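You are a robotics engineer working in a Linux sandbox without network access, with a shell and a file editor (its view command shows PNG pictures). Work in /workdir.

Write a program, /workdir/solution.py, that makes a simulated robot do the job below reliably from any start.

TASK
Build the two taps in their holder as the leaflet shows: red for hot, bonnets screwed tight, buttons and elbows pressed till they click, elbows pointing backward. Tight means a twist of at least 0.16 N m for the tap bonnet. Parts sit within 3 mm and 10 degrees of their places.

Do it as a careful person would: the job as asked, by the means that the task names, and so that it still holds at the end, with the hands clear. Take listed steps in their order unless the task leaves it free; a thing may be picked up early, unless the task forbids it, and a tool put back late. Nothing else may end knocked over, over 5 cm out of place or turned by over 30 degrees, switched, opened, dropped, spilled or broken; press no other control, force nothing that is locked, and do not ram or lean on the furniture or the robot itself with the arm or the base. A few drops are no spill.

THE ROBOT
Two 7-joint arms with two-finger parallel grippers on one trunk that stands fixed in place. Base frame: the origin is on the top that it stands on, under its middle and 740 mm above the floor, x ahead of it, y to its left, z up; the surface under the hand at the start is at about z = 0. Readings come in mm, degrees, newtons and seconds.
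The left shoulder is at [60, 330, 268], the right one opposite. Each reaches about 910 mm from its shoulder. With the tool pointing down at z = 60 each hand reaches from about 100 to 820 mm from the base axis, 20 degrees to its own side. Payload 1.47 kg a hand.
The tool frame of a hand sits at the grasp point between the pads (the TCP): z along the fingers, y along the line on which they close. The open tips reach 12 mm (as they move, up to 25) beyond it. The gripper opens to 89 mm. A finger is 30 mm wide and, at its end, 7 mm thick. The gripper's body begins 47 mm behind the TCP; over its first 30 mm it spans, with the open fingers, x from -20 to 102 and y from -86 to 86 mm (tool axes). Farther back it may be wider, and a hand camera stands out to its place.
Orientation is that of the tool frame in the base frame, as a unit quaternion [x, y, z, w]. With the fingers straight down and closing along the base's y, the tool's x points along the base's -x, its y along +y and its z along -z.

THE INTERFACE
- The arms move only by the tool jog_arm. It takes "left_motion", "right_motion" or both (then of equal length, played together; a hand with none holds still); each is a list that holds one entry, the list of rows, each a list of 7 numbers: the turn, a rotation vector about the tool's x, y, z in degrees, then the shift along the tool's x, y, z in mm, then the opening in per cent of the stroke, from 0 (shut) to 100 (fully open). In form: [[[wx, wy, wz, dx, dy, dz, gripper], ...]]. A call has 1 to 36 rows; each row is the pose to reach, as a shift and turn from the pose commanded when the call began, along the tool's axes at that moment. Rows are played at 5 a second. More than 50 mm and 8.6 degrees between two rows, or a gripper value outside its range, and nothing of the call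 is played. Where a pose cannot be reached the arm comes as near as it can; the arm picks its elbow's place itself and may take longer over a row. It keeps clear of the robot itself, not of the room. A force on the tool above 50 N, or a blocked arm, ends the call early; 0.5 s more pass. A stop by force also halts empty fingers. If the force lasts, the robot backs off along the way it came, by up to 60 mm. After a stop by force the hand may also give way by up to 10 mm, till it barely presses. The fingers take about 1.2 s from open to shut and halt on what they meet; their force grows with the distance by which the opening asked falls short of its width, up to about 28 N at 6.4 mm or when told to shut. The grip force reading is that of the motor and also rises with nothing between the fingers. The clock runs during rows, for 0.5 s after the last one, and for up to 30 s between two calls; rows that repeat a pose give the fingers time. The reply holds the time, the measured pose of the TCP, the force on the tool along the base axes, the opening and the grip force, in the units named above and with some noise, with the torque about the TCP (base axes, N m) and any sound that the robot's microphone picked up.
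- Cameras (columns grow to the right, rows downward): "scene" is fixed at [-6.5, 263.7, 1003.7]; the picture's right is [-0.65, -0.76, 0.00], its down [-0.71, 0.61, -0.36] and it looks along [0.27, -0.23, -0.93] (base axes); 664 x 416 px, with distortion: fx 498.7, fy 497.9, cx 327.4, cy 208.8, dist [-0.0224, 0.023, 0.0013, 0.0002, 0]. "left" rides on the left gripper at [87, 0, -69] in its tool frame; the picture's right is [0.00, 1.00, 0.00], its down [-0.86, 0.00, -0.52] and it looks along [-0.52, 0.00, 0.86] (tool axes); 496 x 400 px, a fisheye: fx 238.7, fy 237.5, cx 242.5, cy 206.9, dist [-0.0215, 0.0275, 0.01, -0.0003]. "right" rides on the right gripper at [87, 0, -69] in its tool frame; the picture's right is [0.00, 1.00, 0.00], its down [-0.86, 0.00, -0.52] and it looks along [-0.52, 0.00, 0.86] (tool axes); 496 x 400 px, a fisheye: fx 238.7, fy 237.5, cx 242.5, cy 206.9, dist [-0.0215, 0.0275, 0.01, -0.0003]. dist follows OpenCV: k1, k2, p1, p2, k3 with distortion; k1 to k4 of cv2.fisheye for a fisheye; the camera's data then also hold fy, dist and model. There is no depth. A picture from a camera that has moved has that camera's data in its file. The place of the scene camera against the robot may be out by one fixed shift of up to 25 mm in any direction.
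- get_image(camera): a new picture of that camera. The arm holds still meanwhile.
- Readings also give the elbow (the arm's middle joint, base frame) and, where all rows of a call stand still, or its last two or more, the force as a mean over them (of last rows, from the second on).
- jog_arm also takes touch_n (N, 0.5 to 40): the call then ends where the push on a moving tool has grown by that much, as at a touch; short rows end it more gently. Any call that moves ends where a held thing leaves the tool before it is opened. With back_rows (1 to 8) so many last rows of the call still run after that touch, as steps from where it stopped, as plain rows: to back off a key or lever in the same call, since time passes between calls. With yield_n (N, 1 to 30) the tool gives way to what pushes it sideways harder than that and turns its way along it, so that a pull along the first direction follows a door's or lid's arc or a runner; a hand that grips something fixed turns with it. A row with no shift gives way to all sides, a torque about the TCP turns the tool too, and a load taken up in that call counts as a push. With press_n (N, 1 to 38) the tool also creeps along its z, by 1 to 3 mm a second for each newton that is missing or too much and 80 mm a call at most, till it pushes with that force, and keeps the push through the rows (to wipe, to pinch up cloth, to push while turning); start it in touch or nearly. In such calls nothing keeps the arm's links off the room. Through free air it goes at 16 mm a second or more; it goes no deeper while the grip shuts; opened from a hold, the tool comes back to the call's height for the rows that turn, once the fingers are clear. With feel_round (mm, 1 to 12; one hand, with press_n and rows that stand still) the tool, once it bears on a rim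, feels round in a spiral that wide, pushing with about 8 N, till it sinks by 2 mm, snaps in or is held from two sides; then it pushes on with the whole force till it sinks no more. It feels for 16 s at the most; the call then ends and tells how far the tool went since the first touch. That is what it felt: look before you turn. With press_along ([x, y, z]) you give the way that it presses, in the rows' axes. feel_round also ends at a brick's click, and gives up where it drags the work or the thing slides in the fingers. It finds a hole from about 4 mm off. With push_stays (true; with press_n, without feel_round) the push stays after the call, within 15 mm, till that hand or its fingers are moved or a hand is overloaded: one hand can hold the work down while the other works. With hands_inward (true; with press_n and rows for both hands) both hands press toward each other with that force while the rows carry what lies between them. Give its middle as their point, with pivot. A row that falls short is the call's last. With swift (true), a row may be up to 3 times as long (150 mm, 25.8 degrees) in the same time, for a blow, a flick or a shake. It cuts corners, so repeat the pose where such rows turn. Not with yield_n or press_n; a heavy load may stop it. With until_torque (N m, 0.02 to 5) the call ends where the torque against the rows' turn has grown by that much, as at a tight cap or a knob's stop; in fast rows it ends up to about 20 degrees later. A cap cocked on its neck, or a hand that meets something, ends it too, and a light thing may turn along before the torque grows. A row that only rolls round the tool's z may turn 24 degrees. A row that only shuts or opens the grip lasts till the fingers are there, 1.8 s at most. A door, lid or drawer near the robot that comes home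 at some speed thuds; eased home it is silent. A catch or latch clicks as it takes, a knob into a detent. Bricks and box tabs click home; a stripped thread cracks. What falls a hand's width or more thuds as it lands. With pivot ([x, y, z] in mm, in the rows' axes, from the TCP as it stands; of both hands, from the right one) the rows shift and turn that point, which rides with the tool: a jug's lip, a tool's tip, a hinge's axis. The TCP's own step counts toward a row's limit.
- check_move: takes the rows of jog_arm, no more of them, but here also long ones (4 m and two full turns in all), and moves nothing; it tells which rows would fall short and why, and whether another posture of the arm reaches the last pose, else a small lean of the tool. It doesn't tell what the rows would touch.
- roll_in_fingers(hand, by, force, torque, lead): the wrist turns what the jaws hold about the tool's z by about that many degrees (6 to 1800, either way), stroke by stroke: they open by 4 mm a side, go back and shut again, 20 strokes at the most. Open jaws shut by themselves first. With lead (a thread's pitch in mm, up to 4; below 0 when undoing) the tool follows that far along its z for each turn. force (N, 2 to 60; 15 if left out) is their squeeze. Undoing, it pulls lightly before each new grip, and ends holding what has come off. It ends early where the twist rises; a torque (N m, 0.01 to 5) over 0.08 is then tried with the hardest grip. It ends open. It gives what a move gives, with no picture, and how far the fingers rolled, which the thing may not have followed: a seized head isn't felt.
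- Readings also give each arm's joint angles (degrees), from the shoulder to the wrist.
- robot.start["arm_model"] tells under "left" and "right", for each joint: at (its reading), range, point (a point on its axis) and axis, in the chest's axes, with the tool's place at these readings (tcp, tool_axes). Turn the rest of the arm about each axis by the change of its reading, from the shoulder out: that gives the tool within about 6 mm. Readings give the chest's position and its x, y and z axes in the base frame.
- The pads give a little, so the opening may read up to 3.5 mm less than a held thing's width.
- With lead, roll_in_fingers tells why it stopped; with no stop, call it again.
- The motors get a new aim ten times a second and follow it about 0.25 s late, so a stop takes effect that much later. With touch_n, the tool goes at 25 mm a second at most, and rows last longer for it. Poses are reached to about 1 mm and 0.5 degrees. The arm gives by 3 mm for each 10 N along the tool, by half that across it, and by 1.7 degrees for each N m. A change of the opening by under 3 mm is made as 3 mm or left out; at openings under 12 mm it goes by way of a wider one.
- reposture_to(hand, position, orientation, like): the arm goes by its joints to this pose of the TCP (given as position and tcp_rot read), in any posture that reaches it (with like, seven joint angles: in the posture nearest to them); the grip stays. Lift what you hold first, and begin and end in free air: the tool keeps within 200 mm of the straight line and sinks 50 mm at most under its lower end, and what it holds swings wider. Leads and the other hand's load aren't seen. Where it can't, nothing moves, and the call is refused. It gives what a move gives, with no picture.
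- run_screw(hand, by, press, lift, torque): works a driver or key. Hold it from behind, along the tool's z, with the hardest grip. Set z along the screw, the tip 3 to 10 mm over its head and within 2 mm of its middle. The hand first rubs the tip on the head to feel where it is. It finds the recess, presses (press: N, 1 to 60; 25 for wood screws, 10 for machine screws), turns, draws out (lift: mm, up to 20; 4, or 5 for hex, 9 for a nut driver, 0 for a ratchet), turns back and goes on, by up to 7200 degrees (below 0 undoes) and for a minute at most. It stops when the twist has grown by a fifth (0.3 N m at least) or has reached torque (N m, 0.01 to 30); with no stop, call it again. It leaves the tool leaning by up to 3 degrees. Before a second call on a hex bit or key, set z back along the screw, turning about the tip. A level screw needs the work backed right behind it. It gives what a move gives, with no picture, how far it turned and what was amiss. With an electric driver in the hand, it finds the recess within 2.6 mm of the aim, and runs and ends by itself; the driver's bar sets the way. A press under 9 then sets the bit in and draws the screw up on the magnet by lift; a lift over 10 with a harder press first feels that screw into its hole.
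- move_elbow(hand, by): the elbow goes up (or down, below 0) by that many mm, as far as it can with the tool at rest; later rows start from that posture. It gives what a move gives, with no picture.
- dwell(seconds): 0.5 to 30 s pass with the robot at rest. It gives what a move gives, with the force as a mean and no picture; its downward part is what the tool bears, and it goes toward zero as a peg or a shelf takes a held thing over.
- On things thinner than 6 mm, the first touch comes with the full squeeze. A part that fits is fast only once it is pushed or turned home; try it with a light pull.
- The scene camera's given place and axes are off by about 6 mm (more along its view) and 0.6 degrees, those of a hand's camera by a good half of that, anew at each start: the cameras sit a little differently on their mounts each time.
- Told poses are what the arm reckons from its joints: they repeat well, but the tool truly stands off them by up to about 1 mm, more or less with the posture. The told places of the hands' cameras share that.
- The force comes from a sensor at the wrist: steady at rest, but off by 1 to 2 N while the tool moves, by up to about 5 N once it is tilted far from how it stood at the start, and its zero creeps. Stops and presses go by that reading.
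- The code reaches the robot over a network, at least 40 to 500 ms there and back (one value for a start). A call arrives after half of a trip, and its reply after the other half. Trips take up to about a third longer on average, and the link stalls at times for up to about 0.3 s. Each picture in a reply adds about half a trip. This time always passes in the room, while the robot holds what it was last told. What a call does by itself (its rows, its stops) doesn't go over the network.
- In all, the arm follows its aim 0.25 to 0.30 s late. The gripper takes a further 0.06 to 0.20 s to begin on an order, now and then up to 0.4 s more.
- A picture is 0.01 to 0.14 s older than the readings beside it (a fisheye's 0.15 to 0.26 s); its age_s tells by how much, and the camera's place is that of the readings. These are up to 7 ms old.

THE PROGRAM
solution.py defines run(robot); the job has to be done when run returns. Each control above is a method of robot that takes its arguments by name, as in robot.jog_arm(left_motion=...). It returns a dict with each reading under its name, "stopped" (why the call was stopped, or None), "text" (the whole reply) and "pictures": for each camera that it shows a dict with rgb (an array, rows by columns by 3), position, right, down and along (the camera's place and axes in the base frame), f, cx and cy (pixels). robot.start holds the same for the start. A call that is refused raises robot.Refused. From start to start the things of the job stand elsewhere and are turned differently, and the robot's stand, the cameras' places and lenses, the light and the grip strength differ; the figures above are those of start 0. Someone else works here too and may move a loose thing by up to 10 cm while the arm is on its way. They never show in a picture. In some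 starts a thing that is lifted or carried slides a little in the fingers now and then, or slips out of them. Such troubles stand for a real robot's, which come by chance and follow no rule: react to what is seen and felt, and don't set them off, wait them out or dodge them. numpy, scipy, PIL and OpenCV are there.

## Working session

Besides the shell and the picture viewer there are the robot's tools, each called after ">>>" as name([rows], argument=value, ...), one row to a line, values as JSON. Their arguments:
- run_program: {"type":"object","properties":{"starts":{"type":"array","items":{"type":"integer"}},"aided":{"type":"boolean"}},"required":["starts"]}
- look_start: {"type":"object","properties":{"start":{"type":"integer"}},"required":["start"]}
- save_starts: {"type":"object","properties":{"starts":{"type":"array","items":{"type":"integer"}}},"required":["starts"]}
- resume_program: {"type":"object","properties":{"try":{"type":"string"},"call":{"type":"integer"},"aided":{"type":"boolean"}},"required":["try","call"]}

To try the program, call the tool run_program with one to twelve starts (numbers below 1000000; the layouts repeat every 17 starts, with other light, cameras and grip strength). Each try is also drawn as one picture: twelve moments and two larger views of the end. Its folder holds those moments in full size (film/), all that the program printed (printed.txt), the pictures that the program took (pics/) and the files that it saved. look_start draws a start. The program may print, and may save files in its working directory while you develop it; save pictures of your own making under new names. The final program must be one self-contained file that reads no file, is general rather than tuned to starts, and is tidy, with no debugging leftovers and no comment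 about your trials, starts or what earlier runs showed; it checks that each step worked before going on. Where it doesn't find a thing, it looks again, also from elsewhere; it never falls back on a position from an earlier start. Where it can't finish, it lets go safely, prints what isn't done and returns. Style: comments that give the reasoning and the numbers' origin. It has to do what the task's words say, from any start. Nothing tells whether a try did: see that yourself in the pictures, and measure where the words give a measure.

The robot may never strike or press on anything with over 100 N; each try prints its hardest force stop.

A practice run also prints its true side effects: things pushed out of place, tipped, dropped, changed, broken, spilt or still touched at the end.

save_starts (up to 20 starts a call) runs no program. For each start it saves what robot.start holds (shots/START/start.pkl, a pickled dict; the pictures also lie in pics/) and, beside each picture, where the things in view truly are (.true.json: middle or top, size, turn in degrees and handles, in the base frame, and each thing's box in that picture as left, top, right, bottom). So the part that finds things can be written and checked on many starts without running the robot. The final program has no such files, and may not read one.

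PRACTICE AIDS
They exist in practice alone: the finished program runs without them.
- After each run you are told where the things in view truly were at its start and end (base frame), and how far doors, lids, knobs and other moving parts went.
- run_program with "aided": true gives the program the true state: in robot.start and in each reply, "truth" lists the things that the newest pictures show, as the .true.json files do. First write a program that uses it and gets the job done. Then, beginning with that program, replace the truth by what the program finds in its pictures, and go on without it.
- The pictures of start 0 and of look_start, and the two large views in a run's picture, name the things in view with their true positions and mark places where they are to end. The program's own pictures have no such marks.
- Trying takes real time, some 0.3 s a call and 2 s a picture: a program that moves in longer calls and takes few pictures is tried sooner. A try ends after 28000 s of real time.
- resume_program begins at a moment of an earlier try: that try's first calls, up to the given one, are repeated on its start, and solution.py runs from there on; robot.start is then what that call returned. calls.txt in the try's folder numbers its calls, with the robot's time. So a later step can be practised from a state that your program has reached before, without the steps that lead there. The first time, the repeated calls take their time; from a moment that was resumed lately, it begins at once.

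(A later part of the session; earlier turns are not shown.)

```bash
cd /workdir && wc -l src/*.py && cat build.sh ed.py sol_dev.py
```

```text
    65 src/10_base.py
   196 src/20_camera.py
   103 src/25_hand.py
   365 src/30_arm.py
   107 src/40_parts.py
    69 src/50_holder.py
    86 src/55_clutter.py
   338 src/60_finding.py
   242 src/65_grasp.py
   146 src/70_survey.py
   150 src/75_handling.py
   218 src/80_job.py
  2085 total
#!/bin/bash
cd /workdir; cat src/*.py > tap.py; python3 -m py_compile tap.py
def sub(f,*pairs):
    f='/workdir/src/'+f.removesuffix('.py')+'.py' if not f.startswith('/') else f
    s=open(f).read()
    for a,b in pairs:
        assert s.count(a)==1,(f,a,s.count(a))
        s=s.replace(a,b)
    open(f,'w').write(s)
def cut(f,a,b,new):
    f='/workdir/src/'+f.removesuffix('.py')+'.py'; s=open(f).read(); i=s.index(a); j=s.index(b,i) if b else len(s)
    open(f,'w').write(s[:i]+new+s[j:])
import sys
sys.path.insert(0,'/workdir')
from dev import run
```

```bash
cd /workdir && cat src/10_base.py src/30_arm.py
```

```text
import contextlib
import itertools

import cv2
import numpy as np
from scipy import ndimage, optimize, sparse, spatial
from scipy.spatial.transform import Rotation

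X, Y, Z = np.eye(3)


class Trouble(Exception):
    """A step did not work out; the caller looks again and may try anew."""


class NoWay(Trouble):
    """An arm cannot get to a pose."""


# ---------------------------------------------------------------- geometry

def unit(v):
    return v / np.maximum(np.linalg.norm(v, axis=-1, keepdims=True), 1e-12)


def turn(axis, degrees):
    return Rotation.from_rotvec(np.asarray(axis, float) * degrees, degrees=True).as_matrix()


def rotvec(R):
    return Rotation.from_matrix(R).as_rotvec(degrees=True)


def heading(v):
    return np.degrees(np.arctan2(v[..., 1], v[..., 0]))


def wrap(degrees):
    return (degrees + 180) % 360 - 180


def pose(R=np.eye(3), p=(0, 0, 0)):
    T = np.eye(4)
    T[:3, :3], T[:3, 3] = R, p
    return T


def shifted(T, by):
    return pose(T[:3, :3], T[:3, 3] + by)


def placed(T, points):
    """Points of a frame (or of a stack of frames) in the frame above it."""
    return points @ np.swapaxes(T[..., :3, :3], -1, -2) + (T[..., None, :3, 3] if T.ndim > 2 else T[:3, 3])


def tool_axes(yaw, lean=0.0):
    """Fingers down, the camera looking towards yaw; a lean above 0 raises the camera's side."""
    return turn(Z, yaw) @ turn(Y, lean) @ np.diag([-1.0, 1.0, -1.0])


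def between(A, B, share):
    R = A[:3, :3] @ turn(rotvec(A[:3, :3].T @ B[:3, :3]), share)
    return pose(R, A[:3, 3] + share * (B[:3, 3] - A[:3, 3]))


# ---------------------------------------------------------------- the arms

# Balls that stand for the right arm stretched upright (the left is its mirror image): link, middle
# from the foot, radius. They were matched to the arms' outlines in pictures, and
# round the foot to the distances at which the robot stops its hands.
BODY = np.array([
    (0, 0, 0, 5, 58), (0, 0, 0, 55, 68), (0, 0, 0, 105, 58), (1, 0, 0, 160, 53), (1, 0, 0, 215, 51),
    (1, 0, 0, 268, 54), (1, 0, 45, 268, 54), (2, 0, 95, 268, 44), (2, 0, 95, 330, 45), (2, 0, 50, 390, 48),
    (2, 0, 0, 420, 48), (3, 10, 0, 500, 48), (3, 52, 0, 561, 50), (4, 52, -90, 561, 48), (4, 20, -85, 620, 42),
    (4, -15, -40, 665, 44), (4, -25, 0, 700, 44), (5, -25, 0, 770, 42), (5, -25, -55, 840, 36), (5, -25, -65, 904, 38),
    (6, -25, 0, 904, 42), (6, -101, 0, 870, 42), (6, -101, 0, 925, 44), (6, -101, 0, 980, 42)], float)

# The same for the hand, in the tool frame: fingers, links, body, camera and the box opposite.
HAND_BALLS = np.array([(0, 0, 8, 31), (0, 35, -45, 32), (0, -35, -45, 32), (0, 22, -105, 38), (0, -22, -105, 38),
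                       (92, 0, -78, 29), (-42, 0, -95, 25)], float)
STROKE = 88.8       # the fingers' widest opening
CRUISE = 140.0      # an empty hand stays above jars and boxes even where the map has missed them


def in_the_clear(T, room, points):
    """The lowest pose over T in which the points that ride with the tool have as much room as they can get."""
    rises = np.arange(0, 161, 5.0)
    cloud = placed(T, points) + rises[:, None, None] * Z
    worth = np.minimum(room.elbowroom(cloud, 8), 14) + np.minimum(cloud[..., 2].min(1) - room.loose_top, 0) - rises / 30
    return shifted(T, rises[worth.argmax()] * Z)


class Arm:
    """One arm: its kinematics, and the robot's calls in terms of poses in the base frame."""

    def __init__(self, robot, side):
        self.robot, self.side = robot, side
        self.sign = 1 if side == "left" else -1
        model = robot.start["arm_model"][side]
        chest = pose(np.array(robot.start["chest axes"]).T, robot.start["chest position"])
        self.limits = np.array(model["range"])
        self.points = placed(chest, np.array(model["point"]))
        self.axes = unit(np.array(model["axis"]) @ chest[:3, :3].T)
        # The model is told for the posture at the start; it is kept for the arm stretched upright.
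        links, points, axes = self.chain(-np.array([model["at"]]))
        self.points, self.axes = points[0], axes[0]
        tool = pose(Rotation.from_matrix(np.array(model["tool_axes"]).T).as_matrix(), model["tcp"])
        self.tool = links[0, -1] @ chest @ tool
        self.foot = self.points[0] * (1, 1, 0)
        # Out of the other arm's way, an arm rests high up on its own side.
        self.rest = self.station(45, 300, 330, 90)
        self.rest_q = self.inverse(self.rest[None])[0][0]
        self.resting = (np.r_[self.body(self.rest_q[None])[0], placed(self.rest, HAND_BALLS[:, :3])][None],
                        np.r_[BODY[:, 4], HAND_BALLS[:, 3]])
        self.other, self.parked = None, True
        self.barred = []   # poses that have not worked out
        # The camera's mount and colour cast, and the holder's pose as this arm reckons it.
        self.mount, self.cast, self.holder = np.zeros(7), None, None
        self.opening, self.heard = STROKE, ""
        self.read(robot.start)
        self.aim = self.pose

    # -- kinematics, for many postures at once

    def chain(self, q):
        """How each link has moved from the upright posture, and a point and the axis of each joint."""
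        links = np.tile(np.eye(4), (len(q), 8, 1, 1))
        points, axes = np.zeros((2, len(q), 7, 3))
        for j, (point, axis) in enumerate(zip(self.points, self.axes)):
            R, t = links[:, j, :3, :3], links[:, j, :3, 3]
            points[:, j], axes[:, j] = R @ point + t, R @ axis
            R = R @ turn(axis, q[:, j, None])
            links[:, j + 1, :3, :3], links[:, j + 1, :3, 3] = R, points[:, j] - R @ point
        return links, points, axes

    def forward(self, q):
        links, points, axes = self.chain(q)
        return links[:, -1] @ self.tool, points, axes

    def body(self, q):
        """The middles of the balls that stand for the arm."""
        links = self.chain(q)[0][:, BODY[:, 0].astype(int)]
        return (links[..., :3, :3] @ (self.foot + BODY[:, 1:4] * (1, -self.sign, 1))[..., None])[..., 0] + links[..., :3, 3]

    def rough(self, targets, swivel):
        """A first guess at the postures with the elbow up for tool poses."""
        wrist = targets[:, :3, 3] - 200 * targets[:, :3, 2] - self.foot
        far = np.hypot(wrist[:, 0], wrist[:, 1])
        q = np.zeros((len(targets), 7))
        q[:, 0] = -self.sign * heading(wrist) - swivel
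        q[:, 1] = np.interp(far, (150, 400, 700), (-60, -5, 55))
        q[:, 2] = swivel
        q[:, 3] = np.interp(far, (150, 400, 700), (168, 135, 45))
        q[:, 5] = 180 - q[:, 1] - q[:, 3]
        left = rotvec(np.swapaxes(self.forward(q)[0][:, :3, :3], 1, 2) @ targets[:, :3, :3])
        q[:, 6] = left[:, 2] * (self.axes[6] @ self.tool[:3, 2])
        return q

    def inverse(self, targets, swivel=0.0, near=None):
        """Postures for tool poses, with the third joint at swivel or as in the postures near, and which of them exist."""
        q = self.rough(targets, swivel) if near is None else near.copy()
        free = [0, 1, 3, 4, 5, 6]
        for _ in range(30):
            T, points, axes = self.forward(q)
            # 200 mm, about the hand's length, weighs a turn against a shift.
            miss = np.c_[targets[:, :3, 3] - T[:, :3, 3],
                         200 * np.radians(rotvec(targets[:, :3, :3] @ np.swapaxes(T[:, :3, :3], 1, 2)))]
            if np.abs(miss).max() < 0.1:
                break
            J = np.concatenate([np.cross(axes, T[:, None, :3, 3] - points), 200 * axes], 2)[:, free]
            step = np.degrees(np.linalg.solve(J @ np.swapaxes(J, 1, 2) + 100 * np.eye(6), J @ miss[..., None]))[..., 0]
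            q[:, free] += step * np.minimum(1, 25 / (np.abs(step).max(1, keepdims=True) + 1e-9))
        q[:, [0, 4, 6]] = wrap(q[:, [0, 4, 6]])
        return q, (self.play(q) > 3) & (np.abs(miss).max(1) < 1)

    def play(self, q):
        """How far each posture keeps from the joints' limits."""
        return np.minimum(q - self.limits[:, 0], self.limits[:, 1] - q).min(1)

    # -- calls

    def read(self, reply):
        side = self.side
        self.pose = pose(Rotation.from_quat(reply[side + "_tcp_rot"]).as_matrix(), reply[side + "_position"])
        self.q = np.array(reply[side + "_joint angles"])
        self.width = reply[side + "_grip_width"]
        self.force = np.array(reply[side + "_contact_force"])
        self.heard += str(reply.get("heard") or "")
        if reply.get("stopped"):
            self.aim = self.pose
            if "left the tool" in reply["stopped"]:
                raise Trouble("it slipped out of the fingers")
        return reply

    def rows(self, poses):
        return [[*map(float, rotvec(T[:3, :3])), *map(float, T[:3, 3]), float(100 * self.opening / STROKE)]
                for T in np.linalg.inv(self.aim) @ np.array(poses)]

    def steps(self, path, step):
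        """The path cut into rows; a row may be 50 mm and 8.6 degrees long."""
        poses = [self.aim]
        for goal in path:
            last = poses[-1]
            count = max(np.linalg.norm(goal[:3, 3] - last[:3, 3]) / step,
                        np.linalg.norm(rotvec(last[:3, :3].T @ goal[:3, :3])) / 8, 1e-6)
            count = int(np.ceil(count))
            poses += [between(last, goal, (i + 1) / count) for i in range(count)]
        return poses[1:]

    def move(self, *path, step=40, **options):
        """Go through the poses; tells why the robot stopped, or None."""
        poses = self.steps(path, step)
        for first in range(0, len(poses), 36):
            part = poses[first:first + 36]
            reply = self.read(self.robot.jog_arm(**{self.side + "_motion": [self.rows(part)]}, **options))
            # The arm gives by 0.3 mm for each newton.
            short = np.linalg.norm(self.pose[:3, 3] - part[-1][:3, 3]) > 3 + 0.35 * np.linalg.norm(self.force)
            if reply["stopped"] or short:
                self.aim = self.pose
                return reply["stopped"] or ("fell short" if short else None)
            # The robot's own aim is not told. The arm scatters about it, so the readings slowly give it away.
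            self.aim = between(part[-1], self.pose, 0.25 * (np.linalg.norm(self.force) < 2))
        return None

    def reposture(self, q):
        """Goes to a posture by the joints; tells whether the robot took it."""
        T = self.forward(q[None])[0][0]
        try:
            reply = self.read(self.robot.reposture_to(
                hand=self.side, position=T[:3, 3].tolist(),
                orientation=Rotation.from_matrix(T[:3, :3]).as_quat().tolist(), like=q.tolist()))
        except self.robot.Refused:
            return False
        if reply["stopped"]:
            raise Trouble(reply["stopped"])
        self.aim = T
        return np.abs(self.q - q).max() < 25

    def wait(self, seconds=0.5):
        return self.read(self.robot.dwell(seconds=seconds))

    def fingers(self, opening):
        """Opens or shuts the fingers, and waits till they stand."""
        self.opening = opening
        self.move(self.aim)
        for _ in range(4):
            before = self.width
            self.wait()
            if abs(self.width - before) < 0.5:
                break

    def look(self):
        """A picture at rest: it is up to 0.26 s old, and the arm follows its aim 0.3 s late."""
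        self.wait()
        return Shot(self.robot.get_image(camera=self.side)["pictures"][self.side], self)

    # -- keeping clear

    def gap(self, poses, q, room):
        """How far the arm, in the postures q with the tool at the poses, keeps from the robot and the room."""
        balls, radii = self.body(q), BODY[:, 4]
        far = BODY[:, 0] >= 5
        mine = np.concatenate([balls[:, far], placed(poses, HAND_BALLS[:, :3])], 1), np.r_[radii[far], HAND_BALLS[:, 3]]
        near, other = BODY[:, 0] <= 2, self.other.resting
        gaps = [(np.linalg.norm(a[:, :, None] - b[:, None], axis=3) - ra[:, None] - rb).min((1, 2))
                for (a, ra), (b, rb) in ((mine, (balls[:, near], radii[near])), (mine, other), ((balls, radii), other))]
        # The map is grown by 25 mm, which stands in for the outer half of each ball.
        around = np.array([X, -X, Y, -Y, -1.4 * Z]) * 0.7
        beyond = BODY[:, 0] >= 3
        under = balls[:, beyond, None] + (around - 0.35 * Z) * radii[beyond, None, None]
        return np.min([*gaps, room.headroom(under.reshape(len(q), -1, 3), 25)], 0)

    def postures(self, poses, room, *others):
        """The best posture for each pose, and a merit for it that is above 0 where it will do.

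        The others are poses that go with these, and have to be reached with the elbow in the same place.
        """
        best, merit = np.zeros((len(poses), 7)), np.full(len(poses), -np.inf)
        for swivel in (0, 25, -25, 50, -50):
            # The plain posture with the elbow on top is kept wherever it has room.
            open_ = np.flatnonzero(merit < 0.5)
            if len(open_):
                targets = np.concatenate([group[open_] for group in (poses, *others)])
                q, exists = self.inverse(targets, swivel)
                worth = np.minimum((self.gap(targets, q, room) - 12) / 30, (self.play(q) - 4) / 12).clip(None, 1)
                for T in self.barred:
                    exists &= np.abs((targets - T) * (50, 50, 50, 1)).max((1, 2)) > 15
                worth = np.where(exists, worth * (1 - abs(swivel) / 70), -np.inf).reshape(-1, len(open_)).min(0)
                better = np.flatnonzero(worth > merit[open_])
                best[open_[better]], merit[open_[better]] = q[better], worth[better]
        return best, merit

    def clearance(self, q, room, points):
        """The room, up to 14 mm, round the arm and round points that ride with the tool; their lowest; the tool's places."""
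        poses = self.forward(q)[0]
        cloud = placed(poses, points)
        return np.minimum(self.gap(poses, q, room) + 4, room.elbowroom(cloud, 8)).clip(None, 14), cloud[..., 2].min(1), poses[:, :3, 3]

    def way(self, goal, room, points, cruise, attempt):
        """Postures through which the arm can go to the goal, all joints at an even pace; None if none are found."""
        ends, heights, places = self.clearance(np.array([self.q, goal]), room, points)

        def free(q):
            # Near its ends a way may be as narrow and as low as they are.
            clear, lowest, path = self.clearance(q, room, points)
            away = np.linalg.norm((path[:, None] - places)[..., :2], axis=2)
            return ((clear >= (ends - 1 + 0.1 * away).min(1).clip(None, 14))
                    & (lowest > (np.minimum(heights, cruise) - 10 + away / 2).min(1).clip(None, cruise))), path

        def passable(a, b):
            good, path = free(np.linspace(a, b, int(np.abs(b - a)[:6].max() / 2.5 + abs(b - a)[6] / 10) + 3))
            # The robot refuses a way that strays 200 mm from the straight line or sinks by 50.
            stray = np.linalg.norm(path - np.linspace(path[0], path[-1], len(path)), axis=1).max()
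            return good.all() and stray < 170 and path[:, 2].min() > path[[0, -1], 2].min() - 35

        if attempt == 0 and passable(self.q, goal):
            return [goal]
        # Stops are drawn ever farther from the direct way: shoulder back, elbow open, arm aside and swivelled.
        share, back, wider, aside, swivel = np.random.default_rng(attempt).uniform(
            (-0.2, -0.6, -0.2, -0.7, -0.7), (1.2, 1, 1, 0.7, 0.7), (500, 5)).T
        far = np.linspace(0.25, 6, len(share)).clip(None, 1)[:, None]
        stops = self.q + share.clip(0, 1)[:, None] * (goal - self.q) + 50 * far * np.c_[
            far[:, 0] * (aside - swivel), -back, far[:, 0] * swivel, -wider, 0 * share, back + wider, 0 * share]
        # Routes grow from both ends till one stop is reached from both.
        trees = [[self.q]], [[goal]]
        for stop in stops[(self.play(stops) > 8) & free(stops)[0]]:
            joined = []
            for tree in trees:
                for route in tree[:1] + sorted(tree[1:], key=lambda route: np.abs(route[-1] - stop).sum())[:2]:
                    if passable(route[-1], stop):
                        joined.append(route)
                        tree.append(route + [stop])
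                        break
            if len(joined) == 2:
                route = joined[0] + [stop] + joined[1][::-1]
                for k in range(len(route) - 2, 0, -1):
                    if len(route) > 3 and passable(route[k - 1], route[k + 1]):
                        del route[k]
                return route[1:]
        return None

    def draped(self, stops, room, points):
        """The way through the stops in short steps, each let down as far as the room allows."""
        route = [self.q]
        for stop in stops:
            poses = self.forward(np.linspace(route[-1], stop, 10))[0]
            length = np.linalg.norm(np.diff(poses[:, :3, 3], axis=0), axis=1).sum()
            route += list(np.linspace(route[-1], stop, int(max(length / 12, np.abs(stop - route[-1]).max() / 5)) + 2)[1:])
        route, drops = np.array(route), np.arange(0, 201, 5.0)
        poses = self.forward(route)[0]
        clouds = placed(poses, points)
        fits = np.array([(room.headroom(clouds - drop * Z, 14) > 8) & (clouds[..., 2].min(1) - drop >= room.loose_top) for drop in drops])
        most = drops[np.maximum(np.cumprod(fits, 0).sum(0) - 1, 0)]
        most[[0, -1]] = 0
        steps = np.abs(np.arange(len(route))[:, None] - np.arange(len(route)))
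        for _ in range(3):
            # The way climbs by no more than 15 mm a step.
            low = np.array([shifted(T, -drop * Z) for T, drop in zip(poses, (most + 15 * steps).min(1))])
            q, exists = self.inverse(low, near=route)
            bad = ~exists | (np.abs(q - route).max(1) > 45) | (self.gap(low, q, room) < self.gap(poses, route, room).clip(None, 20) - 2)
            if not bad.any():
                return q
            most[bad] = 0
        return route

    def creep(self, route):
        """Goes through postures a row each, which is slower than by the joints; tells whether the robot did so."""
        for stretch in np.array_split(route[1:], (len(route) + 4) // 6):
            stop = self.move(*self.forward(stretch)[0], step=25)
            if stop and stop != "fell short":
                raise Trouble(stop)
            # In rows the robot picks the elbow's place itself, and may stray from the plan.
            if (stop or np.abs(self.q - stretch[-1]).max() > 8) and not self.reposture(stretch[-1]):
                return False
        return True

    def rise(self, room, points):
        """Goes up into the clear; where the robot's own body is in the way, first back along the fingers."""
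        for _ in range(3):
            start = in_the_clear(self.aim, room, points)
            stop = self.move(start, step=15) if start[2, 3] > self.aim[2, 3] else None
            if stop is None:
                return
            if stop != "fell short":
                raise Trouble(stop)
            self.move(self.aim @ pose(p=-20 * Z), step=10, touch_n=10)

    def travel(self, goal, room, opening, load=None):
        """Goes to a pose in free air, from above, and sets the fingers. load is the points of what is held, in the tool frame."""
        if not self.other.parked:
            self.other.park(room)
        self.parked = False
        q, merit = self.postures(goal[None], room)
        if merit[0] <= -0.2:
            raise NoWay(f"the {self.side} arm does not reach {goal[:3, 3].round()}")
        points = envelope(max(opening, self.width), load)
        self.rise(room, points)
        over = in_the_clear(goal, room, points)
        q, exists = self.inverse(over[None], q[0, 2])
        if not exists[0]:
            q, merit = self.postures(over[None], room)
        # The way is planned by the joints, for only so is it known where the elbow will be.
        for attempt in range(4):
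            if attempt == 3 or merit[0] <= -0.2:
                self.barred.append(goal)
                raise NoWay(f"the {self.side} arm finds no way to {goal[:3, 3].round()}")
            stops = self.way(q[0], room, points, CRUISE if load is None else room.loose_top, attempt)
            # A load goes low and slowly: should it slip out, it neither falls far nor is flung along the bench.
            if stops and (all(map(self.reposture, stops)) if load is None else self.creep(self.draped(stops, room, points))):
                break
        if opening != self.opening:
            self.opening = opening
            self.move(self.aim)
        if over[2, 3] > goal[2, 3]:
            stop = self.move(goal, step=15)
            if stop == "fell short":
                self.barred.append(goal)
                raise NoWay(f"the {self.side} arm fell short of {goal[:3, 3].round()}")
            if stop:
                raise Trouble(stop)

    def park(self, room):
        self.travel(self.rest, room, 0.0)
        self.parked = True

    def station(self, bearing, far, z, twist):
        """A pose round the arm's foot; bearing and twist count towards the arm's own side."""
        return pose(tool_axes(self.sign * (bearing + twist)), self.foot + turn(Z, self.sign * bearing) @ (far, 0, z))
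```

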